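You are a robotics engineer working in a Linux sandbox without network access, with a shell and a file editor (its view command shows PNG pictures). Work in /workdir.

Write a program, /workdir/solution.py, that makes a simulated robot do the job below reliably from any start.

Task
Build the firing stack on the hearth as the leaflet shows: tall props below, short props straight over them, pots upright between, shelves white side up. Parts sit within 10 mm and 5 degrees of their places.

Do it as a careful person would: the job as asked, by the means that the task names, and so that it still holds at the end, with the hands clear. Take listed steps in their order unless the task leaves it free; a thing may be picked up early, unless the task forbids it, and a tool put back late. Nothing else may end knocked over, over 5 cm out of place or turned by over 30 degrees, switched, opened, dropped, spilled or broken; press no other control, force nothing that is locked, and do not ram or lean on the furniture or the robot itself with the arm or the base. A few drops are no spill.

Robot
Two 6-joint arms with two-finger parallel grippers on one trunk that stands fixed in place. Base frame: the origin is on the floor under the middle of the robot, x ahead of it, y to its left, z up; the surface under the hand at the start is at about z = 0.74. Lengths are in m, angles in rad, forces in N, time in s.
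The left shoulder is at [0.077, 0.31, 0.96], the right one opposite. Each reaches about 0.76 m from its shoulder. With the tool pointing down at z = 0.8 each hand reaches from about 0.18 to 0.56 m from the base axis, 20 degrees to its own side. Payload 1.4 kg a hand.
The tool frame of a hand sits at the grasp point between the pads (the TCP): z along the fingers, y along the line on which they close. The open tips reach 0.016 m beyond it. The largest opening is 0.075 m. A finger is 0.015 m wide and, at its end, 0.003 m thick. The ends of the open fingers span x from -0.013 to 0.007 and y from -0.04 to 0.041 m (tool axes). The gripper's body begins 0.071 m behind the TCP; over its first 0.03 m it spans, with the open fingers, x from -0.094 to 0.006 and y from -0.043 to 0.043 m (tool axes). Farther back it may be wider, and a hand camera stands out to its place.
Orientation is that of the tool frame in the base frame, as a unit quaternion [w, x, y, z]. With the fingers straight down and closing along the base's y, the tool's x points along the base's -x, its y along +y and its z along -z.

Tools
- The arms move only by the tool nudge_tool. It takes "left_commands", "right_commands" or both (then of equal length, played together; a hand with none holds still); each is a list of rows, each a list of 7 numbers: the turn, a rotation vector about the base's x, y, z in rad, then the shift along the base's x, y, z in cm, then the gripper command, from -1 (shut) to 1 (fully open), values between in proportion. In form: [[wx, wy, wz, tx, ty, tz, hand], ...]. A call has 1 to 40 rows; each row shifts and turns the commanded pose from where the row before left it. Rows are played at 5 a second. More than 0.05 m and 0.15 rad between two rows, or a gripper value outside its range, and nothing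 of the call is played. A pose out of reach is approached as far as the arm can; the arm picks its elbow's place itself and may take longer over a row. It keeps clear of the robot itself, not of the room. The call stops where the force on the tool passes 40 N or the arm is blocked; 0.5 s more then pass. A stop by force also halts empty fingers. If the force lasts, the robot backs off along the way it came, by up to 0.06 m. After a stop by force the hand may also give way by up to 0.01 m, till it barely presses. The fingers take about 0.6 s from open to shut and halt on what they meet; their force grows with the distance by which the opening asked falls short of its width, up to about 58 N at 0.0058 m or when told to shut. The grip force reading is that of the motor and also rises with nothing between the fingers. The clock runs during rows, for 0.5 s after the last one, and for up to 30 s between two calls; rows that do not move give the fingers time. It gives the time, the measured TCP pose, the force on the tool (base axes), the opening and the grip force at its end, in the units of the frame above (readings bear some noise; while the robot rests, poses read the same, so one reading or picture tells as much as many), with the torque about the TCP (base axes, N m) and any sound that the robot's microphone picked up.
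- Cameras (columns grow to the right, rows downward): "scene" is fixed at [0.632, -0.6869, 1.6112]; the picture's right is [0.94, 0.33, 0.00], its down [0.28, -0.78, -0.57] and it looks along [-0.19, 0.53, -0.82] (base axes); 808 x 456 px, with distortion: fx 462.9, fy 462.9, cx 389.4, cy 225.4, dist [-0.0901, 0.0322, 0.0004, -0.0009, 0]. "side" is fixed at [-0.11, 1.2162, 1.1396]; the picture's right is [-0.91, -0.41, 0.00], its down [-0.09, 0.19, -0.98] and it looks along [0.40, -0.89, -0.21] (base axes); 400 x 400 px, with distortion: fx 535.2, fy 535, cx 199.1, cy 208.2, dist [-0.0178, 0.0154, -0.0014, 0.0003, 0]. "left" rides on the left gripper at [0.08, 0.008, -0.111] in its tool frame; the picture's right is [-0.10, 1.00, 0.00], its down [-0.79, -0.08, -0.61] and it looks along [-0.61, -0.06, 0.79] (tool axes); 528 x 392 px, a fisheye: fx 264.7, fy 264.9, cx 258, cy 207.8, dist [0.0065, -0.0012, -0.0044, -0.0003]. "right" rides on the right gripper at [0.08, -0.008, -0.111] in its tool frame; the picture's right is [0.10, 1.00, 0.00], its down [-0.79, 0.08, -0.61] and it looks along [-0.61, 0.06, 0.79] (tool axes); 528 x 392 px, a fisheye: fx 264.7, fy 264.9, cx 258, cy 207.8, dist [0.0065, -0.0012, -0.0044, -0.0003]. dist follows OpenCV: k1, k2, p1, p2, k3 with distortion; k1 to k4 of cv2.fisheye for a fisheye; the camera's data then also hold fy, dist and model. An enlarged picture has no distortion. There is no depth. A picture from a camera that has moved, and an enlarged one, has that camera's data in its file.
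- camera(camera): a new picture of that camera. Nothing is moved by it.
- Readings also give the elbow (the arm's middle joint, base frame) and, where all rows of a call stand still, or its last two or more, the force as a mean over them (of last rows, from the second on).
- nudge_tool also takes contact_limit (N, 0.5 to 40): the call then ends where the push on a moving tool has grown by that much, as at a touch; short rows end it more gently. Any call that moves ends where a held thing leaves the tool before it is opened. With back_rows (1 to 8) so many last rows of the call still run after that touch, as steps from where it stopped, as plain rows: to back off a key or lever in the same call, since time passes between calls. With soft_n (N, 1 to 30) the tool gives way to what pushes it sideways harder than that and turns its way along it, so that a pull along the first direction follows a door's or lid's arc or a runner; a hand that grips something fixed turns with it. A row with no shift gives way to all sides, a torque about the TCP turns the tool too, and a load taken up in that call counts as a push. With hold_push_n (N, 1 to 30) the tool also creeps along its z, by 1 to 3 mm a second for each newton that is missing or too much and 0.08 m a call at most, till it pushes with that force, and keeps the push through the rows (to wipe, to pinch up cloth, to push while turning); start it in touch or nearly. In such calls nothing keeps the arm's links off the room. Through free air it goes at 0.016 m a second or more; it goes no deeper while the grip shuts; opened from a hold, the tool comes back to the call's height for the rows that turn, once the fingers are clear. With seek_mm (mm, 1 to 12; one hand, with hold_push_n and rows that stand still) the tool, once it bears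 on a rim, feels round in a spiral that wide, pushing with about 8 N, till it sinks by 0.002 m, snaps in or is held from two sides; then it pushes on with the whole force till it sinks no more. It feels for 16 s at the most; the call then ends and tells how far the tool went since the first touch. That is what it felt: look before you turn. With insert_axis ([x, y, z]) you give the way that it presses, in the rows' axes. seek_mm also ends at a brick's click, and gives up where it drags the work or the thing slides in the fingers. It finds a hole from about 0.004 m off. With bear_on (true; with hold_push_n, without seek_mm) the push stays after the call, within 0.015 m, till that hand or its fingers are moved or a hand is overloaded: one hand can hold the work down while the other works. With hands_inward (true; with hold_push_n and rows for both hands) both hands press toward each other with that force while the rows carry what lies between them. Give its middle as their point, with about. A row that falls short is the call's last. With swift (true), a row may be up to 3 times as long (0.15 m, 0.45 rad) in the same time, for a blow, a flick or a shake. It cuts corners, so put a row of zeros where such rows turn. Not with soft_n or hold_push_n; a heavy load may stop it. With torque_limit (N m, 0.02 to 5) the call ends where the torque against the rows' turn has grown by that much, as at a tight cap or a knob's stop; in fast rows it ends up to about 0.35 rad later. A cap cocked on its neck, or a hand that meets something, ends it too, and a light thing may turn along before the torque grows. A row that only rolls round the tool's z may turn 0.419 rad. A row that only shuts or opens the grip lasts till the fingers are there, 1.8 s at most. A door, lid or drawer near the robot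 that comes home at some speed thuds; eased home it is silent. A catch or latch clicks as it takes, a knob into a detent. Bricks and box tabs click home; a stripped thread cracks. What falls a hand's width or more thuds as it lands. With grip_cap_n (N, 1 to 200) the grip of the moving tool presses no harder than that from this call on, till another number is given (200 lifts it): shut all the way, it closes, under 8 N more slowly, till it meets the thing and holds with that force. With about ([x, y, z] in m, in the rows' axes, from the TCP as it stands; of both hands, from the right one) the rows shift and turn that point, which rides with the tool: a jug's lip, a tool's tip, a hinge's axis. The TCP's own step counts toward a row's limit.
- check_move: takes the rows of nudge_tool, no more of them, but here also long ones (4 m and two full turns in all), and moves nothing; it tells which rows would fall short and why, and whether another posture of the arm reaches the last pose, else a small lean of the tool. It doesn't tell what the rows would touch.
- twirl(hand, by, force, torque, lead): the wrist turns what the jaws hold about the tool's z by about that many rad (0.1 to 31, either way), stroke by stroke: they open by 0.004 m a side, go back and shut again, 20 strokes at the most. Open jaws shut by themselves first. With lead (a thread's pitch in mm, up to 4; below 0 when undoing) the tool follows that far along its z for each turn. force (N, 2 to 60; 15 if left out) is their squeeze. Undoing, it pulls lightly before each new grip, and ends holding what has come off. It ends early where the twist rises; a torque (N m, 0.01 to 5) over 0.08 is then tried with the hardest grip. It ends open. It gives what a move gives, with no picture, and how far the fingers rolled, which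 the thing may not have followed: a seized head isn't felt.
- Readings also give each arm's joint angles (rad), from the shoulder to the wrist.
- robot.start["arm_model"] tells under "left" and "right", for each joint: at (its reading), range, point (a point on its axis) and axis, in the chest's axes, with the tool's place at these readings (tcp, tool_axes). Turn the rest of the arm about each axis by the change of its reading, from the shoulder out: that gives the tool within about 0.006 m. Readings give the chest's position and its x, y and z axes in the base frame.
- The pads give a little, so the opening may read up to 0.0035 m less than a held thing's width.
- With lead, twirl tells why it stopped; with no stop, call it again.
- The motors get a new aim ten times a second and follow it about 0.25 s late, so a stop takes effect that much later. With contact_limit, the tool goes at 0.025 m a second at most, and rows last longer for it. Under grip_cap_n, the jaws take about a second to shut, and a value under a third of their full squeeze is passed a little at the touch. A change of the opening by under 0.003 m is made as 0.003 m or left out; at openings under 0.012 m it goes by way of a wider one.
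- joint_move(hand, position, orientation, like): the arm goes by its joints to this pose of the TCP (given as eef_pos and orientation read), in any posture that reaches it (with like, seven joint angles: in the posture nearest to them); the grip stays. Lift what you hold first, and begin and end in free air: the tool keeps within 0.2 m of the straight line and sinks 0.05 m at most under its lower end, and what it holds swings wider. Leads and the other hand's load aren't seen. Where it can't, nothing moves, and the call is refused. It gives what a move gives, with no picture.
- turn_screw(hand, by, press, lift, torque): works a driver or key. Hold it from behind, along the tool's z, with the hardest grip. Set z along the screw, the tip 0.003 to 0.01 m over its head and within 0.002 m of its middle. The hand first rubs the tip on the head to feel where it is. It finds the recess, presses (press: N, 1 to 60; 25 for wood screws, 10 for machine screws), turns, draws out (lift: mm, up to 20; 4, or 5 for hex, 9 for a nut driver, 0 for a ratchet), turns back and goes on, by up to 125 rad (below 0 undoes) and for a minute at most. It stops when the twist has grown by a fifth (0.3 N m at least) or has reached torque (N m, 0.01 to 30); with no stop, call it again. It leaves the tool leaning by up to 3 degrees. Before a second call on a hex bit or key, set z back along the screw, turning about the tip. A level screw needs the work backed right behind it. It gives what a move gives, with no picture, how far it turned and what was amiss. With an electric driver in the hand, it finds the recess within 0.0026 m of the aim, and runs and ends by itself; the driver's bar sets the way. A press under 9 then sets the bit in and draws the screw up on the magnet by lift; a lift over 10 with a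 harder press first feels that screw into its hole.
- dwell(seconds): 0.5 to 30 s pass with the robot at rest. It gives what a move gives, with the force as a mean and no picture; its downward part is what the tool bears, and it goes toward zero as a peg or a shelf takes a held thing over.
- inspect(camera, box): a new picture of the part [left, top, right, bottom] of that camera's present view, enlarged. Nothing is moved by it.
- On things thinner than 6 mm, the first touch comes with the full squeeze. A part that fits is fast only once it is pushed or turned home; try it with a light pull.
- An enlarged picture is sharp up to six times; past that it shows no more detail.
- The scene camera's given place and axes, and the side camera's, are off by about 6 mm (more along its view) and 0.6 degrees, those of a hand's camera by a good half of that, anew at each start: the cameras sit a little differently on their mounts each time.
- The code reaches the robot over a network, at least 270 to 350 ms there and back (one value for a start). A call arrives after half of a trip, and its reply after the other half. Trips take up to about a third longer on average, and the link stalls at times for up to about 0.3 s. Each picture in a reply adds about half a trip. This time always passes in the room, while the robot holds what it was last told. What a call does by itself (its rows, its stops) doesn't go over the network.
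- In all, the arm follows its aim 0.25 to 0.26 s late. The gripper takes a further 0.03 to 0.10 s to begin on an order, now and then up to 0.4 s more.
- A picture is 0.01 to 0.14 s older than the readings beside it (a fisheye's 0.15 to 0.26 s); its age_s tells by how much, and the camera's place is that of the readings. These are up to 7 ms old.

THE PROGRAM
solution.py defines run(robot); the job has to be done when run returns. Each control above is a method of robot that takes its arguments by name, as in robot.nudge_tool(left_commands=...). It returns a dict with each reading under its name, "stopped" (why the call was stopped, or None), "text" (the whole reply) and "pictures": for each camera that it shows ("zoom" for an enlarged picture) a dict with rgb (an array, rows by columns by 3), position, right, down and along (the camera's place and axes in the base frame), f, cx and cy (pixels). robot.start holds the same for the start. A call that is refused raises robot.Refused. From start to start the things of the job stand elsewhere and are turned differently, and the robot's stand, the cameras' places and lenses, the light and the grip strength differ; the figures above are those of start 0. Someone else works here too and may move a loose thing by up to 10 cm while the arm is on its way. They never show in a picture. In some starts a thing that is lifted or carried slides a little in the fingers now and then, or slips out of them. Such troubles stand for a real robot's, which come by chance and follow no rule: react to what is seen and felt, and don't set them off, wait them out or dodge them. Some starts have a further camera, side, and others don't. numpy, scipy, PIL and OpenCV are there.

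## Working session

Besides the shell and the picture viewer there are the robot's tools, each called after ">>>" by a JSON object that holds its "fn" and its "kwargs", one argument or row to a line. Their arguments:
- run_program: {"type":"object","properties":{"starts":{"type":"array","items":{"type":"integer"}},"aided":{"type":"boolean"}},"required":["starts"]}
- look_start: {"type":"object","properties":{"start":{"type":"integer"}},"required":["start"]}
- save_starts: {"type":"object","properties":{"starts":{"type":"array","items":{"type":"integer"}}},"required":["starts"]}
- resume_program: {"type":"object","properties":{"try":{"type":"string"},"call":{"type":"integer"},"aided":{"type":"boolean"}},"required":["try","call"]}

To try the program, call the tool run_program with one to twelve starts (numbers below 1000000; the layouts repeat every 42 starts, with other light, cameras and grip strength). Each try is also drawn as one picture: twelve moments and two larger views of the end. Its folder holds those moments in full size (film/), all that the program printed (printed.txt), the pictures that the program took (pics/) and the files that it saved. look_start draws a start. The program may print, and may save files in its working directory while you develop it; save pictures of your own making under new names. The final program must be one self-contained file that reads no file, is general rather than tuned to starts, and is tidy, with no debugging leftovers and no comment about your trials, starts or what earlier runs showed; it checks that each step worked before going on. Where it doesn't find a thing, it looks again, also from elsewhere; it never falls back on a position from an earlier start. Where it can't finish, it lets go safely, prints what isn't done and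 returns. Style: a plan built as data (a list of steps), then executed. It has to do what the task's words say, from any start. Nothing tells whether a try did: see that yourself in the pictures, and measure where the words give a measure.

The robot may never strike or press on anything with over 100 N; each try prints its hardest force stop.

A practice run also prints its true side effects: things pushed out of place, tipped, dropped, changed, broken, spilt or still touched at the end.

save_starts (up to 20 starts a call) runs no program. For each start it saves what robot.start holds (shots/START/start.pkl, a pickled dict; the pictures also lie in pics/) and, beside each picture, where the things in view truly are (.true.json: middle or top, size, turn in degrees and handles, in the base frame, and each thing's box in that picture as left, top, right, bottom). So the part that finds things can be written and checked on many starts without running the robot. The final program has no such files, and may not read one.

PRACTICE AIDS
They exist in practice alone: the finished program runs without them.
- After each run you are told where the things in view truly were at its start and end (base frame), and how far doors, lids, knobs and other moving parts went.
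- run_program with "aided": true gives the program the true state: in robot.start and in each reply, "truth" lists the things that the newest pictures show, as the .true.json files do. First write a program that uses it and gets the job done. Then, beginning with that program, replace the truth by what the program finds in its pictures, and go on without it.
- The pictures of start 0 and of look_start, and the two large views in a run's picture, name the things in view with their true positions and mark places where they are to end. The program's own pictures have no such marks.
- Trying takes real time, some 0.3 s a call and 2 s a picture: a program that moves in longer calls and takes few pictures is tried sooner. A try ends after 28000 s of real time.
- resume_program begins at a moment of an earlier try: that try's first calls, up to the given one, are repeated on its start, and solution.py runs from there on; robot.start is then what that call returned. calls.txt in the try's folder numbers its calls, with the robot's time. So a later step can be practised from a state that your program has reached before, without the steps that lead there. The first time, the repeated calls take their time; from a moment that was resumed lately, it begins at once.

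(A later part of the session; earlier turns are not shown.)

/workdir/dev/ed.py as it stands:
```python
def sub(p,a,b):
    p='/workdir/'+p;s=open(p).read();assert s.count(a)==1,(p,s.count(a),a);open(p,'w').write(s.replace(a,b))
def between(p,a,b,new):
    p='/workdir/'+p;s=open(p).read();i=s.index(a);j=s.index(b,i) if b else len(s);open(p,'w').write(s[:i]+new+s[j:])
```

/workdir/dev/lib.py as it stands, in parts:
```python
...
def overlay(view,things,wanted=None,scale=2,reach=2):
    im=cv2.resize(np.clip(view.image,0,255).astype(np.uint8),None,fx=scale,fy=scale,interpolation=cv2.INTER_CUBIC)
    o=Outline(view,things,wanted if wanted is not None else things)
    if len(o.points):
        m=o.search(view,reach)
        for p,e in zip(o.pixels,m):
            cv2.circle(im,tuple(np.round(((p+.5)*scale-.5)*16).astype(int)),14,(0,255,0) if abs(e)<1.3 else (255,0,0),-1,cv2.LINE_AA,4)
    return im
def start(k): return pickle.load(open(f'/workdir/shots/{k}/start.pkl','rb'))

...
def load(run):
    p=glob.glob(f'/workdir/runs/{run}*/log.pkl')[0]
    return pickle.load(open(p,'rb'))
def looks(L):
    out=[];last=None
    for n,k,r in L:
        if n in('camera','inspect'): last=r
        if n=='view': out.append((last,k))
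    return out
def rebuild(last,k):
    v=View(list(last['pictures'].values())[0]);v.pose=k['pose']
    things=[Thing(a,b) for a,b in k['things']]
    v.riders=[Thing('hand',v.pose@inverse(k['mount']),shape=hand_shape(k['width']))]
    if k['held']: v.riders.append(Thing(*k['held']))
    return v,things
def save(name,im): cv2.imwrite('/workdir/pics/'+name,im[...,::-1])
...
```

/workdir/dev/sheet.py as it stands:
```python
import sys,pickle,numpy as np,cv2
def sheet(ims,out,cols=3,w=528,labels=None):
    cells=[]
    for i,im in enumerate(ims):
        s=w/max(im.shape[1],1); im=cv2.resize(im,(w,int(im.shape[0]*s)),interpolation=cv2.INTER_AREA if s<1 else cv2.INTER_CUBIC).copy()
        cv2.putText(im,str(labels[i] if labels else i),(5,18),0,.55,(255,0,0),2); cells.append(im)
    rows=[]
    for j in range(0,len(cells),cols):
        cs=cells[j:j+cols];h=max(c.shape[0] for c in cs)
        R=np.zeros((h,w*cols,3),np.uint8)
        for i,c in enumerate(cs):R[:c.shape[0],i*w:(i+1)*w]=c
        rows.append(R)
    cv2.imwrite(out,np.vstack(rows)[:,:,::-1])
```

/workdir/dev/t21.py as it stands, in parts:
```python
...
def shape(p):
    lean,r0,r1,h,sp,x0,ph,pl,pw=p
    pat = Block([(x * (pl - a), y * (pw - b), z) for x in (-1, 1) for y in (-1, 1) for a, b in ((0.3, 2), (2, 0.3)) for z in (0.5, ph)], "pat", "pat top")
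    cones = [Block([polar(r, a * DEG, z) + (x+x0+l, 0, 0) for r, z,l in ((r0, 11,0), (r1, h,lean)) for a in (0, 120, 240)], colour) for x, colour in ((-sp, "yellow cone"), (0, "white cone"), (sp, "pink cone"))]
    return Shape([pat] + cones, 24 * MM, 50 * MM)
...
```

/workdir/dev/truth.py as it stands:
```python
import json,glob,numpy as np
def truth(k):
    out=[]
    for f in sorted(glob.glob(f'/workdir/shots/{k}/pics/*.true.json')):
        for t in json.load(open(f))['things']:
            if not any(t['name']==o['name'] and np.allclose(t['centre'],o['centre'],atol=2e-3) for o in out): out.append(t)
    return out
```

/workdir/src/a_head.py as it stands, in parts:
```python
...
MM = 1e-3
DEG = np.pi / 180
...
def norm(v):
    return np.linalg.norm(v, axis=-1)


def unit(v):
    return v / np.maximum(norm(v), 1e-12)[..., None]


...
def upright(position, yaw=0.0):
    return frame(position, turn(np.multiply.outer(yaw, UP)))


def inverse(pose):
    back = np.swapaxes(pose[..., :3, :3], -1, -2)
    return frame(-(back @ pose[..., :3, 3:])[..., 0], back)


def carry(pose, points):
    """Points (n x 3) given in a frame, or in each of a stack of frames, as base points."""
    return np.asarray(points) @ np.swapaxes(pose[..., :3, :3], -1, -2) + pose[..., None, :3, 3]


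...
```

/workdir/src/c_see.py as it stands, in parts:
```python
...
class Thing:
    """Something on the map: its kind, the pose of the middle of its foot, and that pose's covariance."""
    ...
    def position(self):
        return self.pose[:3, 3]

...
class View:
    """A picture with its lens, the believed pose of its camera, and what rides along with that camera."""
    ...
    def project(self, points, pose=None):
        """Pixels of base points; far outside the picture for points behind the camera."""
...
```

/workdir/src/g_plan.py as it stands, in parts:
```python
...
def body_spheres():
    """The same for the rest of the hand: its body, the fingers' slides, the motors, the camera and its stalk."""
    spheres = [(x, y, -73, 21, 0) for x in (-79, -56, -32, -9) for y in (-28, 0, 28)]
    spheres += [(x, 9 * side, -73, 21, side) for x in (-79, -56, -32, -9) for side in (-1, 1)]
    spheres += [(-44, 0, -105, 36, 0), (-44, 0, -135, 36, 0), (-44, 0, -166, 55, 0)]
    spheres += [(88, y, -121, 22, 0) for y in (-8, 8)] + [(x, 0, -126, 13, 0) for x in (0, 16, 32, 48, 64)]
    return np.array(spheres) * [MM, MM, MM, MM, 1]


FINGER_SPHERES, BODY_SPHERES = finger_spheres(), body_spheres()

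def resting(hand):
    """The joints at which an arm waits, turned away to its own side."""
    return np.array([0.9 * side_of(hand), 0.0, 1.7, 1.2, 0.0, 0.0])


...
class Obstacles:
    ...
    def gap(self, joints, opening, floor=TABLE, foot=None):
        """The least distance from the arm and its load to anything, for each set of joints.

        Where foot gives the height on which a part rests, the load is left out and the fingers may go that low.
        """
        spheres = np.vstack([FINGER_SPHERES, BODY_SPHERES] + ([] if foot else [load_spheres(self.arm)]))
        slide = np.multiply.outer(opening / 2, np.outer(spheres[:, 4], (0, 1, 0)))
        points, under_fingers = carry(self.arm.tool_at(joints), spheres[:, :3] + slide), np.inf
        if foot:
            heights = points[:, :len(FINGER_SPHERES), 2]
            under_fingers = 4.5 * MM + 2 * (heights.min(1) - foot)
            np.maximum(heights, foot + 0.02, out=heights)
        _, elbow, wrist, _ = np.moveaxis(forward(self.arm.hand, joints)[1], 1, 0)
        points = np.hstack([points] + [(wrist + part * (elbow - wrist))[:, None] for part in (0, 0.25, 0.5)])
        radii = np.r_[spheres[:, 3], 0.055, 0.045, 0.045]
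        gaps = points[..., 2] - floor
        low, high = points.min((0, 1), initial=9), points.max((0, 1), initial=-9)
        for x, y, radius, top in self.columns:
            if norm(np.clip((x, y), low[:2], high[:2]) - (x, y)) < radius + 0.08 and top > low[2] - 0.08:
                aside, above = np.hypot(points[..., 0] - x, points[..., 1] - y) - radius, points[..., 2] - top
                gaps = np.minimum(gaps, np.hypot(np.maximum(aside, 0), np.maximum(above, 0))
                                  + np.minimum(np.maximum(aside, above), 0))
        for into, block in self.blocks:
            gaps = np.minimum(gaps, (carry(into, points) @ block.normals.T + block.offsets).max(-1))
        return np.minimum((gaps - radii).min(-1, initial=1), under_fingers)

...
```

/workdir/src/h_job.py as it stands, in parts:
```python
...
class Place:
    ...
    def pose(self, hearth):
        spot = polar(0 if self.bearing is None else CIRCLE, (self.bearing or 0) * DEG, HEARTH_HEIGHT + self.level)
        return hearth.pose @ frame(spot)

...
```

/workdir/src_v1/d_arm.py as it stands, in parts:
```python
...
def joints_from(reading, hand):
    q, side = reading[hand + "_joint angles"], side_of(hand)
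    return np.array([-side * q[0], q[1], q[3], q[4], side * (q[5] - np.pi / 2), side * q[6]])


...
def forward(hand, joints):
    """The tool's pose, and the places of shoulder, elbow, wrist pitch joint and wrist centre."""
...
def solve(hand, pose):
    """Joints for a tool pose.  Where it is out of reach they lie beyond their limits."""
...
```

```bash
cd /workdir/dev; cat > t31.py <<'E'
from lib import *
s,L=load('017_start17');n=0
for name,k,r in L:
    if r is None: continue
    n+=1
    if 540<=n<=576 and r.get('truth'):
        print(n,name,[ (t['centre']) for t in r['truth'] if t['name']=='kiln shelf' and t['centre'][2]>.8])
    if n in (551,573):
        R=np.array(k['right_commands']);print(n);print(np.round(R[:,:6]*[57,57,57,10,10,10]).astype(int).tolist())
    if n in (550,551,572,573): print(n,joints_from(r,'right')/DEG if 'right_joint angles' in r else '')
E
python3 t31.py
```

```text
540 nudge_tool [[0.494, -0.04, 0.86]]
541 nudge_tool [[0.494, -0.04, 0.86]]
542 nudge_tool [[0.494, -0.04, 0.86]]
543 nudge_tool [[0.494, -0.04, 0.86]]
544 nudge_tool [[0.494, -0.04, 0.86]]
545 nudge_tool [[0.494, -0.04, 0.86]]
546 nudge_tool [[0.494, -0.04, 0.86]]
547 nudge_tool [[0.494, -0.04, 0.86]]
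548 nudge_tool [[0.494, -0.04, 0.86]]
549 nudge_tool [[0.495, -0.038, 0.86]]
550 camera [[0.495, -0.038, 0.86]]
550 
551 nudge_tool [[0.495, -0.038, 0.86]]
551
[[0, 1, 0, 1, 1, 9], [0, 0, 0, 0, 0, 31], [0, 0, 0, 0, 0, 17], [0, 0, 0, 0, 0, 0], [0, -1, -1, 0, 0, -1], [0, -1, -2, -1, 1, -2], [0, -1, -2, -1, 1, -2], [0, -2, -3, -1, 1, -3], [1, -2, -4, -1, 2, -3], [1, -2, -4, -1, 3, -4], [1, -2, -5, 0, 3, -4], [1, -2, -5, 0, 4, -4], [1, -2, -6, 1, 4, -4], [1, -2, -6, 2, 5, -4], [1, -2, -6, 3, 6, -4], [1, -2, -7, 4, 6, -4], [1, -2, -7, 5, 6, -3], [1, -2, -7, 6, 7, -3], [1, -2, -7, 8, 6, -2], [1, -1, -7, 9, 6, -1], [1, -1, -7, 10, 6, 0], [1, -1, -7, 11, 5, 0], [1, -1, -7, 12, 4, 1], [1, 0, -7, 12, 3, 2], [1, 0, -7, 12, 2, 3], [1, 0, -6, 12, 1, 3], [1, 0, -6, 12, 0, 4], [1, 0, -5, 12, -1, 4], [1, 0, -5, 11, -1, 4], [1, 1, -4, 10, -2, 4], [1, 1, -4, 9, -2, 4], [1, 0, -3, 7, -2, 3], [1, 0, -3, 6, -2, 3], [1, 0, -2, 4, -2, 2], [0, 0, -1, 3, -1, 1], [0, 0, 0, 1, 0, 0], [0, 0, 0, 0, 0, -15], [0, 0, 0, 0, 0, -15], [0, 0, 0, 0, 0, 0]]
551 [ -8.4798  55.9207  61.3065  70.1873  32.7042 -76.719 ]
552 nudge_tool [[0.495, -0.038, 0.86]]
553 camera [[0.495, -0.038, 0.86]]
554 nudge_tool [[0.495, -0.038, 0.86]]
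555 nudge_tool [[0.495, -0.038, 0.86]]
556 camera [[0.495, -0.038, 0.86]]
557 nudge_tool [[0.495, -0.038, 0.86]]
558 nudge_tool [[0.495, -0.038, 0.86]]
559 nudge_tool [[0.495, -0.038, 0.86]]
560 nudge_tool [[0.495, -0.038, 0.86]]
561 nudge_tool [[0.495, -0.038, 0.86]]
562 nudge_tool [[0.495, -0.038, 0.86]]
563 nudge_tool [[0.495, -0.038, 0.86]]
564 nudge_tool [[0.495, -0.038, 0.86]]
565 camera [[0.495, -0.038, 0.86]]
566 nudge_tool [[0.495, -0.038, 0.86]]
567 nudge_tool [[0.495, -0.038, 0.86]]
568 nudge_tool [[0.495, -0.038, 0.86]]
569 nudge_tool [[0.495, -0.038, 0.86]]
570 nudge_tool [[0.495, -0.038, 0.86]]
571 nudge_tool [[0.495, -0.038, 0.86]]
572 nudge_tool [[0.495, -0.038, 0.86]]
572 [ -9.2819  72.4219  54.8894  64.9734  35.6836 -70.9895]
573 nudge_tool [[0.495, -0.038, 0.86]]
573
[[2, 0, -1, 4, 1, 12], [3, -1, -1, 7, 2, 30], [0, 0, 0, 0, 0, 38], [0, 0, 0, 0, 0, 32], [0, 0, 0, 0, 0, 13], [0, 0, 1, 0, 1, 0], [-1, -1, 2, -1, 2, 1], [-2, -2, 3, -1, 3, 1], [-3, -2, 4, -2, 4, 2], [-3, -3, 5, -2, 4, 3], [-3, -3, 5, -2, 3, 4], [-3, -3, 6, -1, 3, 4], [-4, -3, 6, -1, 2, 5], [-4, -3, 6, -1, 2, 6], [-3, -2, 5, 0, 1, 7], [-3, -2, 5, 0, 1, 7], [-3, -2, 4, 0, 1, 7], [-2, -1, 3, 0, 1, 6], [-1, -1, 2, 0, 0, 4], [-1, 0, 1, 0, 0, 1], [0, 0, 0, 0, 0, 0], [0, 0, 0, 0, 0, 0]]
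573 [  8.1933  54.3737  42.2843  79.813   -2.4181 -33.0024]
574 camera [[0.495, -0.038, 0.86]]
575 nudge_tool [[0.495, -0.038, 0.86]]
576 camera [[0.495, -0.038, 0.86]]
```

```bash
cd /workdir/dev; cat > t31.py <<'E'
from lib import *
s,L=load('017_start17');n=0;last=None
for name,k,r in L:
    if r is None: continue
    n+=1
    if r.get('truth'):
        c=[ (t['centre']) for t in r['truth'] if t['name']=='kiln shelf' and .85<t['centre'][2]<.87]
        if c and c!=last and n>250: print(n,name,c);last=c
E
python3 t31.py | tail -12;  f=$(find ../runs/017_start17 -name log.txt); grep -n -A32 "TAKE short prop right pitch 45/36" $f | cut -c1-190
```

```text
251 nudge_tool [[0.489, -0.05, 0.86]]
537 nudge_tool [[0.494, -0.04, 0.86]]
549 nudge_tool [[0.495, -0.038, 0.86]]
630 nudge_tool [[0.495, -0.04, 0.86]]
552:TAKE short prop right pitch 45/36 tilt 9/0 cost 2.0 at [540.1 -32.2 866.6] cpu 305
553-   #419 t998 l follow n28 cmd [-365.5  459.3  124.3] did [-369.   467.5  113.6] at [ 228.5  544.7 1004.1] lag [-0.2 -0.5  6.7] F [ 1.5 -0.2  0.4] w38.1 g0.0 
554-   #420 t1005 r follow n30 cmd [304.1 469.6 -50.6] did [302.8 470.8 -47.2] at [538.1 -42.9 958.5] lag [ 1.5  1.2 -1.4] F [-2.1 -0.7  0. ] w36.7 g0.0 
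555-   #421 t1006 r open n2 cmd [0. 0. 0.] did [0. 0. 0.] at [538.1 -42.9 958.5] lag [0. 0. 0.] F [-1.8 -0.7 -0.6] w36.7 g0.0 
556-   look111 r [524 447] corr [ 0.3 -2.  -0.2 -0.1  0.2 -0.5] 
557-   confirm short prop [55 50] rel [ 53.5   2.3 125.4] err[0.4 1.4 0.7] tilt 7.5/0
558-   #423 t1008 r settle n2 cmd [ 0.9  0.9 -0.1] did [0.6 2.5 0.4] at [539.  -42.  958.6] lag [ 0.4 -1.5 -0.4] F [-2.2 -0.9  0.2] w36.7 g0.0 
559-   #424 t1010 r glide n4 cmd [  0.7  -1.3 -22.1] did [ -0.3  -0.6 -27.5] at [538.7 -42.5 931.1] lag [ 1.4 -2.3  5. ] F [1.7 0.3 0.4] w36.7 g0.0 
560-   look112 r [592 509] corr [ 0.4 -0.7  0.1  0.  -0.1 -0.1] 
561-   confirm short prop [31 29] rel [ 53.5   1.1 124.9] err[0.4 1.2 0.4] tilt 4.7/0
562-   #426 t1012 r settle n2 cmd [ 0.5 -0.  -0.1] did [ 1.2 -1.1  0.5] at [540.4 -44.2 931.7] lag [ 0.7 -1.1  4.6] F [-5.3 -1.7 -1. ] w36.7 g0.0 
563-   #427 t1013 r lower n5 cmd [ -0.5   1.3 -12. ] did [-0.9  1.7 -5.9] at [539.5 -42.5 925.7] lag [ 1.1 -1.5 -1.4] F [ 1.1 -0.1  1.4] w36.7 g0.1 
564-   #428 t1015 r lower n3 cmd [ 0.2 -0.5 -4. ] did [-0.4 -0.5 -4.6] at [539.1 -43.  921.2] lag [ 1.7 -1.5 -0.9] F [-2.6  0.  -0.7] w36.7 g0.0 
565-   #429 t1017 r lower n5 cmd [  0.6   0.  -12. ] did [  0.6   0.3 -18.2] at [539.7 -42.6 903. ] lag [ 1.7 -1.9  5.3] F [ 0.8 -0.1  0.1] w36.7 g0.1 
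566-   #430 t1018 r lower n3 cmd [ 0.2 -0.3 -3.5] did [ 1.1 -0.8 -2.9] at [540.8 -43.4 900.1] lag [ 0.7 -1.4  4.7] F [1.2 0.5 1.4] w36.7 g0.1 
567-   #431 t1019 r lower n2 cmd [-1.   0.4 -2.1] did [-1.7  0.4 -2.7] at [539.1 -43.  897.4] lag [ 1.4 -1.4  5.3] F [1.8 0.4 1.3] w36.7 g0.0 
568-   look113 r [745 548] corr [-0.   0.2  0.1  0.1 -0.1  0. ] 
569-   #433 t1021 r settle n2 cmd [ 0.5 -0.1 -1.2] did [ 0.4 -0.7  0.1] at [539.6 -43.5 897.7] lag [ 1.4 -0.8  3.9] F [ 1.  -0.1 -0.3] w36.7 g0.1 
570-   #434 t1023 r settle n2 cmd [ 0.1  0.4 -1.3] did [ 0.8  1.7 -1.5] at [540.4 -41.8 896.2] lag [ 0.8 -2.1  4.1] F [ 1.  -0.5  0.2] w36.7 g0.1 
571-   #435 t1025 r shut n4 cmd [0. 0. 0.] did [-0.1 -0.1  2. ] at [540.2 -41.9 898.1] lag [-0.3 -2.9 -0.5] F [ 2.  -0.5  0.7] w23.8 g26.4 
572-PUT [460.1 -83.5 865. ]
573-   #436 t1030 r follow n21 cmd [-79.6 -40.5  19.8] did [-83.  -40.8  23.5] at [457.2 -82.7 921.6] lag [-0.1 -2.6 -3.1] F [ 0.3 -0.5 -0.2] w23.8 g27.0 
574-   look114 r [760 637] corr [ 0.8  0.1  1.   0.1  0.1 -0.1] 
575-   load slid [-1.8 -0.7  0.9 -2.5  3.8  0.1] err[-0.3  0.3  0.4] tilt 3.9/4
576-   #439 t1033 r settle n2 cmd [-0.5 -2.6  0.1] did [-1.7 -2.4 -4.6] at [456.1 -85.  917.8] lag [ 0.8 -0.4  4.6] F [ 2.6  1.2 -1. ] w23.8 g27.1 
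577-   #440 t1034 r settle n2 cmd [ 0.7 -0.8  3.8] did [ 0.2 -0.2  3.2] at [456.3 -85.2 921. ] lag [ 1.1 -0.9  5. ] F [ 1.  -0.7  0. ] w23.8 g26.7 
578-   #441 t1036 r glide n3 cmd [  0.6  -0.6 -11.6] did [ 0.7  0.  -7.6] at [457.  -85.2 913.4] lag [ 1.  -1.7  1. ] F [0.9 1.6 0.5] w23.8 g26.7 
579-   look115 r [765 620] corr [-0.4  1.4  0.4  0.1 -0.   0.3] LOW ('beaker', (25, 6))
580-   load slid [ 0.3 -0.  -0.1 -0.   0.1 -0. ] err[ 0.2  0.4 -0.2] tilt 0.5/1
581-   #444 t1039 r settle n2 cmd [-0.1 -1.7 -3.4] did [-0.4 -1.3 -3. ] at [456.1 -85.2 910.7] lag [ 1.4 -2.   0.7] F [ 0.6 -0.3 -0.1] w23.8 g26.8 
582-   #445 t1041 r lower n4 cmd [ 0.4 -0.8 -6.7] did [ 1.5 -1.3 -6.1] at [457.6 -86.5 904.6] lag [ 0.4 -1.4  0.2] F [-1.4  0.1 -0.7] w23.8 g27.1 
583-   #446 t1042 r lower n3 cmd [-1.1  0.6 -3.6] did [-2.1 -0.6 -5.8] at [455.5 -87.1 898.7] lag [ 1.4 -0.3  2.5] F [-1.3 -0.5 -0.5] w23.8 g26.6 
584-   #447 t1044 r relax n3 cmd [-3.6 -0.8 -5.4] did [-0.1  0.6 -1.2] at [455.4 -86.5 897.5] lag [-2.  -1.7 -1.6] F [ 0.1 -1.   2.2] w23.8 g26.7 
```

```bash
cd /workdir/dev; cat > t31.py <<'E'
from lib import *
s,L=load('017_start17');n=0;last=None
for name,k,r in L:
    if r is None: continue
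    n+=1
    if r.get('truth') and 505<n<540:
        print(n,name,[ (t['centre']) for t in r['truth'] if t['name']=='kiln shelf' and .85<t['centre'][2]<.87], len(r['truth']),end='; ')
E
python3 t31.py | tail -12;  f=$(find ../runs/017_start17 -name log.txt); sed -n 694,724p $f | cut -c1-190
```

```text
506 nudge_tool [[0.489, -0.05, 0.86]] 16; 507 nudge_tool [[0.489, -0.05, 0.86]] 16; 508 camera [[0.489, -0.05, 0.86]] 16; 509 nudge_tool [[0.489, -0.05, 0.86]] 16; 510 nudge_tool [[0.489, -0.05, 0.86]] 16; 511 nudge_tool [[0.489, -0.05, 0.86]] 16; 512 camera [[0.489, -0.05, 0.86]] 16; 513 nudge_tool [[0.489, -0.05, 0.86]] 16; 514 camera [[0.489, -0.05, 0.86]] 16; 515 nudge_tool [[0.489, -0.05, 0.86]] 16; 516 camera [[0.489, -0.05, 0.86]] 16; 517 nudge_tool [[0.489, -0.05, 0.86]] 16; 518 nudge_tool [[0.489, -0.05, 0.86]] 16; 519 camera [[0.489, -0.05, 0.86]] 16; 520 nudge_tool [[0.489, -0.05, 0.86]] 16; 521 nudge_tool [[0.489, -0.05, 0.86]] 16; 522 nudge_tool [[0.489, -0.05, 0.86]] 16; 523 camera [[0.489, -0.05, 0.86]] 16; 524 nudge_tool [[0.489, -0.05, 0.86]] 16; 525 nudge_tool [[0.489, -0.05, 0.86]] 16; 526 nudge_tool [[0.489, -0.05, 0.86]] 16; 527 nudge_tool [[0.489, -0.05, 0.86]] 16; 528 nudge_tool [[0.489, -0.05, 0.86]] 16; 529 camera [[0.489, -0.05, 0.86]] 16; 530 nudge_tool [[0.489, -0.05, 0.86]] 16; 531 nudge_tool [[0.489, -0.05, 0.86]] 16; 532 nudge_tool [[0.489, -0.05, 0.86]] 16; 533 camera [[0.489, -0.05, 0.86]] 16; 534 inspect [[0.489, -0.05, 0.86]] 16; 535 nudge_tool [[0.489, -0.05, 0.86]] 16; 536 nudge_tool [[0.489, -0.05, 0.86]] 16; 537 nudge_tool [[0.494, -0.04, 0.86]] 16; 538 camera [[0.494, -0.04, 0.86]] 16; 539 inspect [[0.494, -0.04, 0.86]] 16; FOUND cpu 385 ('short prop', [378.0, -256.0, 754.0], 'err[ 0.8 -0.3  1.4] tilt 92.5/90', '')
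FOUND cpu 385
FOUND cpu 385
TAKE short prop right pitch 50/-38 tilt 92/0 cost 0.7 at [ 358.1 -245.4  755.4] cpu 386
   #517 t1263 r follow n24 cmd [ -5.9  -5.4 -61.3] did [ -9.7  -5.8 -61.3] at [ 361.7 -247.6  850.9] lag [0.1 0.2 1.8] F [ 0.6  0.1 -0.1] w38.1 g0.0 
   #518 t1265 r open n2 cmd [0. 0. 0.] did [0. 0. 0.] at [ 361.7 -247.6  850.9] lag [0. 0. 0.] F [-0.1  0.5 -0.3] w38.1 g0.0 
   look141 r [616 478] corr [ 0.2 -0.2  1.  -0.1 -0.2  0.3] 
   confirm short prop [81 60] rel [-129.2 -209.1   17.9] err[ 0.5 -0.6  2.1] tilt 97.3/90
   #520 t1266 r settle n2 cmd [-0.3 -0.4  0.1] did [0.5 0.1 1.6] at [ 362.6 -247.4  853.2] lag [-0.5 -0.6 -1.6] F [0.7 0.6 0.5] w38.1 g0.1 
   #521 t1268 r settle n2 cmd [-0.6 -0.6 -1.2] did [-1.4 -1.7 -1.6] at [ 361.2 -249.1  851.7] lag [ 0.6  0.5 -1.2] F [-0.2 -0.2 -0.4] w38.1 g0.2 
   #522 t1270 r glide n9 cmd [  0.2   0.8 -58. ] did [  2.2   1.7 -56. ] at [ 363.4 -247.5  795.7] lag [-0.6 -0.2 -2.5] F [-0.6 -0.4  0.5] w38.1 g0.0 
   look142 r [604 442] corr [-0.2  0.1  0.1 -0.1  0.2  0.1] LOW ('short prop', (64, 19))
   confirm short prop [90 61] rel [-129.1 -209.4   17.9] err[ 0.6 -0.8  1.9] tilt 97.5/90
   #524 t1273 r lower n5 cmd [ -1.1  -1.1 -12.2] did [ -0.4  -1.  -11.7] at [ 362.7 -248.4  783.8] lag [-1.1 -0.3 -2.8] F [ 0.9 -0.3  0.7] w38.1 g0.0 
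   #525 t1275 r lower n5 cmd [-0.7 -0.1 -9.7] did [ -1.9  -0.5 -10.7] at [ 360.8 -248.9  773.2] lag [ 0.3  0.1 -1.7] F [-0.5  0.4  0.8] w38.1 g0.1 
   #526 t1276 r lower n3 cmd [ 1.4  0.4 -4.3] did [ 2.9  0.4 -3.4] at [ 363.7 -248.5  769.8] lag [-1.2  0.1 -2.6] F [1.1 0.5 0.6] w38.1 g0.1 
   #527 t1277 r lower n2 cmd [-1.6  0.  -2.5] did [-1.3  0.1 -2.6] at [ 362.5 -248.4  767.2] lag [-1.5  0.  -2.6] F [-0.9  0.   1. ] w38.1 g0.1 
   #528 t1279 r lower n2 cmd [-0.3 -0.1 -2. ] did [ 0.1  0.  -1.3] at [ 362.6 -248.4  766. ] lag [-1.8 -0.  -3.3] F [0.  0.1 0.1] w38.1 g0.0 
   look143 r [491 328] corr [-1.1 -0.4 -0.6 -0.   0.3 -0. ] LOW ('short prop', (60, 18))
   #530 t1282 r shut n4 cmd [0. 0. 0.] did [-0.5 -0.4 -0.9] at [ 361.2 -249.2  764.5] lag [-3.5  0.1 -3.8] F [ 0.8 -0.7  1.1] w23.8 g21.4 
PUT [ 337.1 -306.7  740. ]
   #531 t1290 r follow n40 cmd [-23.7 -54.5 126.1] did [-22.2 -52.5 119.1] at [ 339.  -301.7  883.6] lag [ 0.6  1.7 -2. ] F [-0.2 -0.2 -0.6] w23.8 g21.8 
   #532 t1292 r follow n2 cmd [-0. -0.  0.] did [0.  0.6 0. ] at [ 339.  -301.1  883.6] lag [ 0.5  1.1 -2. ] F [ 0.3 -0.5 -0.8] w23.8 g21.3 
   look144 r [132  98] corr [ 0.4 -0.3 -0.9  0.1 -0.1 -0.1] 
   load slid [ 0.1  0.1  0.5  6.5 -2.9  0. ] err[-0.   0.3  0.8] tilt 7.9/8
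   #535 t1295 r settle n3 cmd [2.1 4.3 0.7] did [ 2.8  4.6 -0.7] at [ 341.9 -296.4  882.7] lag [-0.7 -0.1  0.6] F [-0.3 -0.8 -0.4] w23.8 g21.0 
   #536 t1296 r settle n2 cmd [-0.2  0.8  0.7] did [-0.3  0.8  0.1] at [ 341.6 -295.6  882.7] lag [-0.7 -0.1  1. ] F [-0.2 -0.4 -0.1] w23.8 g21.4 
   #537 t1300 r glide n14 cmd [ -1.1   0.  -90.8] did [  0.1   0.7 -88.2] at [ 341.7 -294.9  794.5] lag [-0.8 -0.6 -1.2] F [-0.2 -0.3 -0.4] w23.8 g21.1 
   look145 r [151 111] corr [ 0.7  0.7 -0.9  0.3 -1.1 -0.7] 
   load slid [ 0.   0.2 -0.4  0.3 -0.1 -0. ] err[ 2.1  2.5 -0.4] tilt 1.3/0
   #540 t1303 r lower n4 cmd [-0.7 -0.8 -9.2] did [ -1.4  -1.2 -10.2] at [ 340.7 -295.9  783.8] lag [ 0.  -0.1 -0.3] F [-0.8 -0.6  0.4] w23.8 g20.6 
```

```bash
cd /workdir/dev; cat > t30.py <<'E'
from lib import *
s,L=load(sys.argv[1]);K=looks(L)
for i in map(int,sys.argv[2:]):
  last,k=K[i];v,things=rebuild(last,k)
  T=v.pose@inverse(k['mount']);print(T)
  sp=np.vstack([FINGER_SPHERES,BODY_SPHERES]);P=carry(T,sp[:,:3]+np.outer(sp[:,4],(0,1,0))*k['width']/2)
  for t in things:
    if t.kind=='leaflet':continue
    top=t.position[2]+t.shape.height
    aside=norm(P[:,:2]-t.position[:2])-t.shape.radius;above=P[:,2]-top
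    g=np.hypot(np.maximum(aside,0),np.maximum(above,0))+np.minimum(np.maximum(aside,above),0)-sp[:,3]
    if g.min()<.04: j=g.argmin();print(t.kind,t.position,'gap',g.min()*1e3,'sphere',sp[j]*1e3,P[j])
  print(forward(k['hand'],solve(k['hand'],T))[1])
E
python3 t30.py 017_start17 144 145
```

```text
[[-0.2878 -0.9356 -0.2045  0.3394]
 [-0.7409  0.3528 -0.5715 -0.3014]
 [ 0.6069 -0.013  -0.7947  0.8827]
 [ 0.      0.      0.      1.    ]]
[[ 0.0787 -0.2928  0.96  ]
 [ 0.2134 -0.2406  1.181 ]
 [ 0.4169 -0.1618  1.0544]
 [ 0.386  -0.1738  0.9882]]
[[-0.2572 -0.9359 -0.2407  0.3423]
 [-0.663   0.3521 -0.6607 -0.2942]
 [ 0.7031 -0.0104 -0.7111  0.7936]
 [ 0.      0.      0.      1.    ]]
tall prop [ 0.4613 -0.0857  0.78  ] gap 33.48443374029842 sphere [ -44.    0. -166.   55.    0.] [ 0.3936 -0.1554  0.8807]
shelf [ 0.4861 -0.0363  0.855 ] gap 16.0236331974468 sphere [ -44.    0. -166.   55.    0.] [ 0.3936 -0.1554  0.8807]
short prop [ 0.46   -0.0849  0.865 ] gap 29.299163304902628 sphere [ -44.    0. -166.   55.    0.] [ 0.3936 -0.1554  0.8807]
[[ 0.0783 -0.292   0.96  ]
 [ 0.2696 -0.209   1.122 ]
 [ 0.4319 -0.1386  0.9421]
 [ 0.3937 -0.1552  0.8809]]
```

```bash
cd /workdir/dev; cat > t32.py <<'E'
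from lib import *
ims=[]
for k in map(int,sys.argv[1:]):
  s=start(k)
  for cam,hand in (('side','left'),('scene','right')):
    if cam not in s['pictures']: continue
    v=View(s['pictures'][cam]);j=joints_from(s,hand);T,pl=forward(hand,j)
    c=v.project([pl[3]])[0];h=0.2*v.focal[0]/norm(pl[3]-v.pose[:3,3]);sc=240/h
    M=np.array([[sc,0,240-sc*c[0]],[0,sc,240-sc*c[1]]])
    im=cv2.warpAffine(np.clip((s['pictures'][cam]['rgb']/255.)**.55*255,0,255).astype(np.uint8),M,(480,480),flags=cv2.INTER_CUBIC)
    P=list(carry(T,BODY_SPHERES[:,:3]+np.outer(BODY_SPHERES[:,4],(0,1,0))*.0375));R=list(BODY_SPHERES[:,3])
    if 'arm_spheres' in globals():
        a,b=arm_spheres(hand,j[None]);P+=list(a[0]);R+=list(b)
    else:
        P+=[pl[2]+p*(pl[1]-pl[2]) for p in (0,.25,.5)];R+=[.055,.045,.045]
    for p,r in zip(P,R):
        if r<.03: continue
        q=M@np.r_[v.project([p])[0],1];cv2.circle(im,tuple(q.astype(int)),int(r*v.focal[0]/norm(p-v.pose[:3,3])*sc),(255,0,0),1)
    for p in pl: cv2.circle(im,tuple((M@np.r_[v.project([p])[0],1]).astype(int)),3,(0,255,0),-1)
    ims.append(im)
ims=(ims+[0*ims[0]]*6)[:6]
save('ov.png',np.vstack([np.hstack(ims[:3]),np.hstack(ims[3:])]))
E
python3 t32.py 0 1 2 3 4 5
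```

```text
(no output)
```

View /workdir/pics/ov.png

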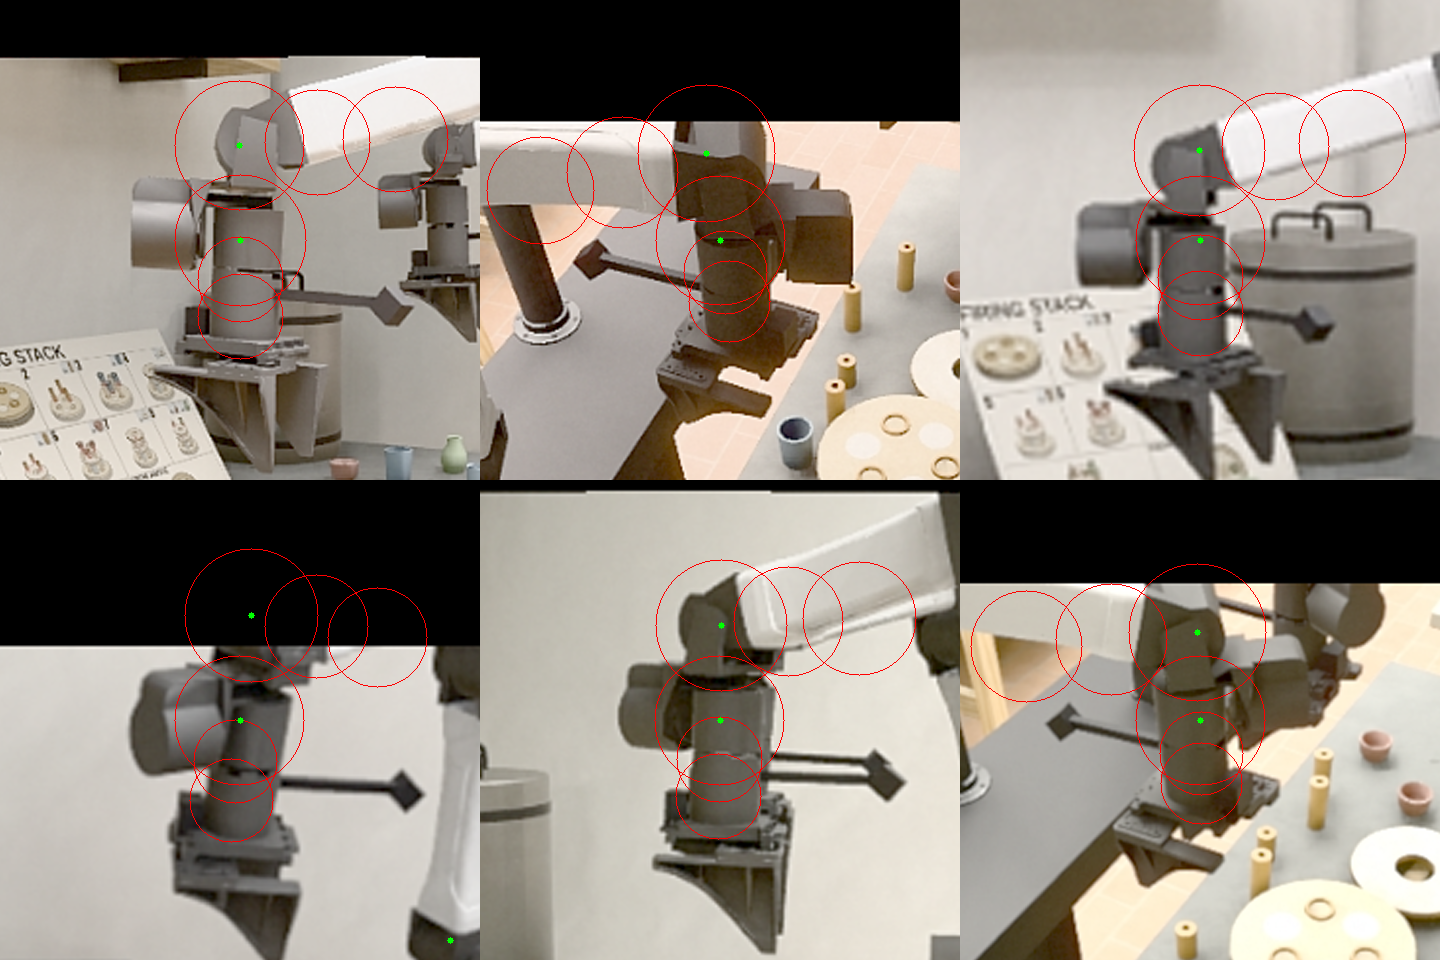

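```bash
cd /workdir; python3 - <<'E'
import sys; sys.path.insert(0,'dev')
from ed import *
sub('src/g_plan.py',"(-44, 0, -135, 36, 0), (-44, 0, -166, 55, 0)]","(-44, 0, -135, 36, 0), (-44, 0, -166, 48, 0), (-74, 0, -98, 24, 0)]")
sub('src/g_plan.py','''def resting(hand):''','''def arm_spheres(hand, joints):
    """Centres and radii of spheres round the forearm, the wrist, and the motor that stands out in front of it."""
    _, elbow, wrist, centre = np.moveaxis(forward(hand, joints)[1], 1, 0)
    link = unit(centre - wrist)
    front = np.cross(link, upright((0, 0, 0), joints[:, 0])[:, :3, 1])
    points = [wrist + part * (elbow - wrist) for part in (0, 0.25, 0.5)]
    points += [centre - 8 * MM * link + out * front for out in (40 * MM, 68 * MM)]
    return np.stack(points, 1), np.array([55, 45, 45, 45, 47]) * MM


def resting(hand):''')
between('src/g_plan.py','        _, elbow, wrist, _ = np.moveaxis(forward(self.arm','        gaps = points[..., 2] - floor','''        centres, radii = arm_spheres(self.arm.hand, joints)
        points, radii = np.hstack([points, centres]), np.r_[spheres[:, 3], radii]
''')
E
cd dev; python3 t32.py 0 1 2 3 4 5; python3 -c "
import cv2;im=cv2.imread('/workdir/pics/ov.png');cv2.imwrite('/workdir/pics/ov.png',cv2.resize(im,None,fx=.6,fy=.6,interpolation=cv2.INTER_AREA))"; cat t17.py | head -50
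```

```text
from lib import *
H=np.load('hearths.npy')
def setup(k):
    J=Job(Replay(k));B=J.bench;B.hearth=Thing('hearth',upright([H[k,1],H[k,2],TABLE]));B.things=[B.hearth]+true_things(truth(k))
    B.things.append(Thing('leaflet',pickle.load(open('leaflets.pkl','rb')).get(k,upright([H[k,1]+.25,H[k,2]+.05,TABLE]))))
    B.battens=[s.position for s in B.of_kind('shelf')]
    for a in J.arms:a.joints=resting(a.hand)
    J.search=lambda:None
    return J
def do(J,m,out,tag):
    a=m.arm;goal=m.part.pose@m.hold;B=J.bench
    for o in J.arms:
        if o is not a:o.joints=resting(o.hand)
    O=Obstacles(B,a,but=[m.part]);g=[O.gap(a.joints_for(p)[None],m.opening,foot=carry(z,m.part.shape.corners)[:,2].min())[0]*1e3 for p,z in ((goal,m.part.pose),(m.end@m.grasp.pose,m.end))]
    rr=''
    try:
        L=Obstacles(B,a).route(goal,m.opening);a.joints=a.joints_for(goal);a.held=m.part;a.in_hand=inverse(m.grasp.pose);B.things.remove(m.part)
        L=Obstacles(B,a).route(m.end@m.grasp.pose,m.grasp.width)
    except Trouble as e: rr=' NOROUTE%d'%bool(a.held)
    if a.held: B.things.append(m.part)
    a.held=None;a.joints=a.joints_for(m.end@m.grasp.pose);m.part.pose=m.end
    if not tag and m.end[2,3]<0.77: tag='RELAY '
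    pit=lambda T:(180-tilt_of(T)/DEG)*np.sign(1e-9-T[2,0])
    if tag or rr or min(g)<5: out.append(f"{tag}{m.part.kind}{a.hand[0].upper()} p{pit(goal):.0f}/{pit(m.end@m.grasp.pose):.0f} g{g[0]:.0f}/{g[1]:.0f} c{m.cost:.0f}{rr}")
if __name__=='__main__':
  for k in map(int,sys.argv[1:]):
    J=setup(k);out=[];t0=time.time();last=None
    for pl in STACK:
        if not J.loose(pl.kind): out.append('none '+pl.kind);continue
        try:
            if pl.kind!=last:
                for _ in range(3):
                    m=J.hemmed_in()
                    if not m:break
                    do(J,m,out,'EARLY ')
            last=pl.kind
            for _ in range(4):
                do(J,J.choose(pl),out,'')
                if J.is_filled(pl):break
            else: out.append('FAIL loop')
        except Trouble as e: out.append('FAIL '+str(e))
    print(k,'%.0fs'%(time.time()-t0),' | '.join(out),flush=True)
```

View /workdir/pics/ov.png

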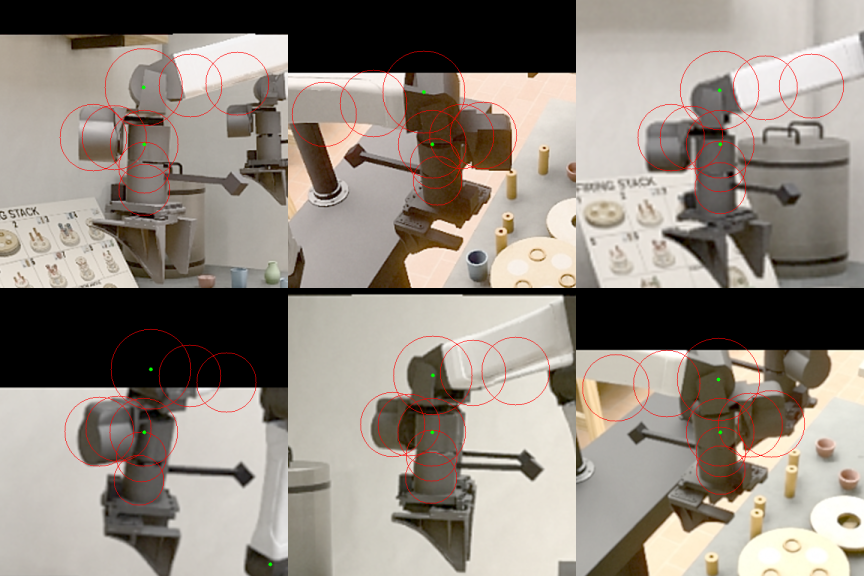

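```bash
cd /workdir/dev; (python3 t17.py $(seq 0 39) > t17.out 2>&1 &); python3 - <<'E'
from lib import *
s,L=load('017_start17');K=looks(L)
print(K[105][0]['truth'][0]); print(len(K))
E
f=$(find ../runs/017_start17 -name log.txt); grep -n -B7 "^FOUND cpu \(164\|193\|249\|318\|371\) " $f | grep "look\|FOUND" | cut -c1-120
```

```text
{'name': 'tall kiln prop', 'centre': [0.463, -0.098, 0.817], 'size': [0.025, 0.025, 0.075], 'yaw': -56.0, 'tilt': 0, 'foot_top_z': [0.78, 0.855]}
168
364-   look70 r [943 752] corr [ 0.3  0.1 -0.1 -0.   0.1 -0. ] 
366-   look71 r [624 500] corr [-0.5  0.8  0.1 -0.1 -0.1  0.1] 
368-   look72 r [546 457] corr [-0.4  1.   0.4  0.  -0.2  0.1] 
369-FOUND cpu 141
370-FOUND cpu 153
371:FOUND cpu 164 ('short prop', [697.0, 12.0, 767.0], 'err[ 157.    51.  -120.5] tilt 32.4/0', '')
411-   look79 r [724 603] corr [ 0.1 -0.5 -0.7 -0.   0.2 -0. ] 
413-   look80 r [777 588] corr [-1.   3.3  1.3 -0.1 -0.3  0.5] 
415-   look81 r [784 595] corr [-0.1 -0.7  0.9 -0.  -0.2  0. ] 
416-FOUND cpu 176
417-FOUND cpu 185
418:FOUND cpu 193 ('short prop', [693.0, 47.0, 761.0], 'err[ 152.8   85.7 -126.4] tilt 47.1/0', '')
459-   look91 r [778 641] corr [ 1.2 -1.9  0.5  0.1  0.1 -0.3] 
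461-   look92 r [686 498] corr [-0.9  1.9 -0.2 -0.  -0.1  0.4] 
463-   look93 r [712 520] corr [-0.4  0.2  0.1 -0.  -0.1  0.1] 
464:FOUND cpu 249 ('short prop', [522.0, 151.0, 773.0], 'err[  62.   141.2 -113.6] tilt 90.0/0', '')
592-   look117 r [451 370] corr [ 0.2 -0.1 -1.   0.1  0.1 -0.1] 
594-   look118 r [486 421] corr [-1.1  2.1 -0.1 -0.  -0.   0.4] 
596-   look119 r [638 559] corr [-0.3  0.3 -0.7 -0.2  0.1 -0. ] 
597:FOUND cpu 318 ('short prop', [477.0, -199.0, 758.0], 'err[  17.9 -113.5 -128.7] tilt 55.7/0', '')
660-   look132 r [408 352] corr [ 0.6 -1.8  0.   0.1 -0.1 -0.2] 
662-   look133 r [733 600] corr [-0.   0.6 -0.1 -0.   0.1  0.3] LOW ('tall prop', (25, 9))
664-   look134 r [433 390] corr [ 0.1 -0.1  0.3  0.  -0.1 -0.3] 
665:FOUND cpu 371 ('short prop', [379.0, -255.0, 754.0], 'err[ 0.5 -0.   0.8] tilt 90.8/90', '') ('short prop', [519.0, 
```

```bash
cd /workdir/dev; cat > t33.py <<'E'
from lib import *
# crops round found candidates
s,L=load('017_start17');K=looks(L)
rows=[]
for idx,p in (((70,71,72),(697,12,767)),((79,80,81),(693,47,761)),((91,92,93),(522,151,773)),((117,118,119),(477,-199,758)),((132,133,134),(519,-215,750)),((132,133,134),(379,-255,754))):
    p=np.array(p)*MM;nx=K[idx[-1]+1][1];c=min(nx['things']+nx['missed'],key=lambda t:norm(Thing(*t).middle-p));t=Thing(*c);row=[]
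    for i in idx:
        v,things=rebuild(*K[i]);im=overlay(v,things+[t],[t],scale=2.5) if norm(t.middle-p)<.01 else overlay(v,things,[],scale=2.5)
        q=(v.project([p])[0]*2.5).astype(int);im=np.pad(im,((110,110),(110,110),(0,0)));row.append(im[q[1]:q[1]+220,q[0]:q[0]+220])
    rows.append(np.hstack(row))
save('ov.png',np.vstack([np.hstack(rows[i:i+2]) for i in (0,2,4)]))
E
python3 t33.py
```

```text
Traceback (most recent call last):
  File "/workdir/dev/t33.py", line 10, in <module>
    rows.append(np.hstack(row))
                ~~~~~~~~~^^^^^
ValueError: all the input array dimensions except for the concatenation axis must match exactly, but along dimension 0, the array at index 0 has size 220 and the array at index 1 has size 0
```

View /workdir/pics/ov.png

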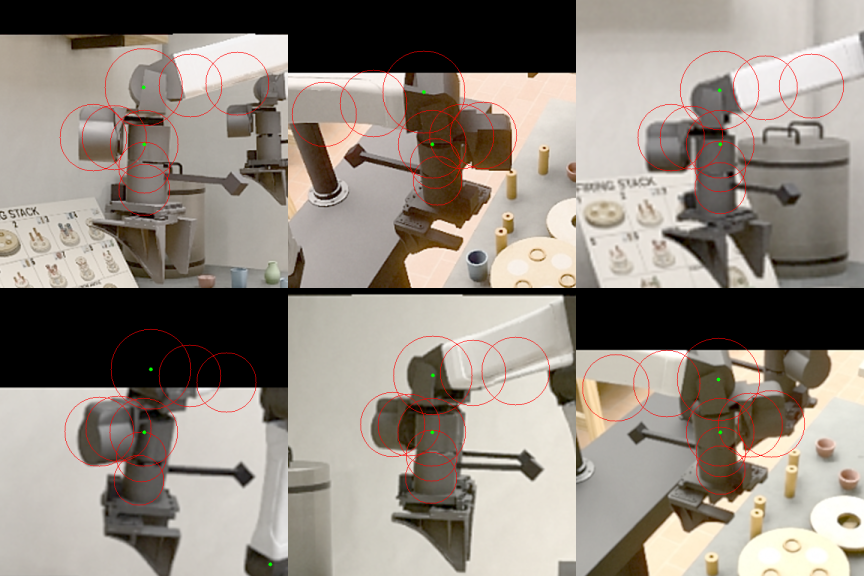

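```bash
cd /workdir/dev; sed -i 's/q=(v.project(\[p\])\[0\]\*2.5).astype(int)/q=(np.clip(v.project([p])[0],0,v.size-1)*2.5).astype(int)/' t33.py; python3 t33.py && echo ok
```

```text
ok
```

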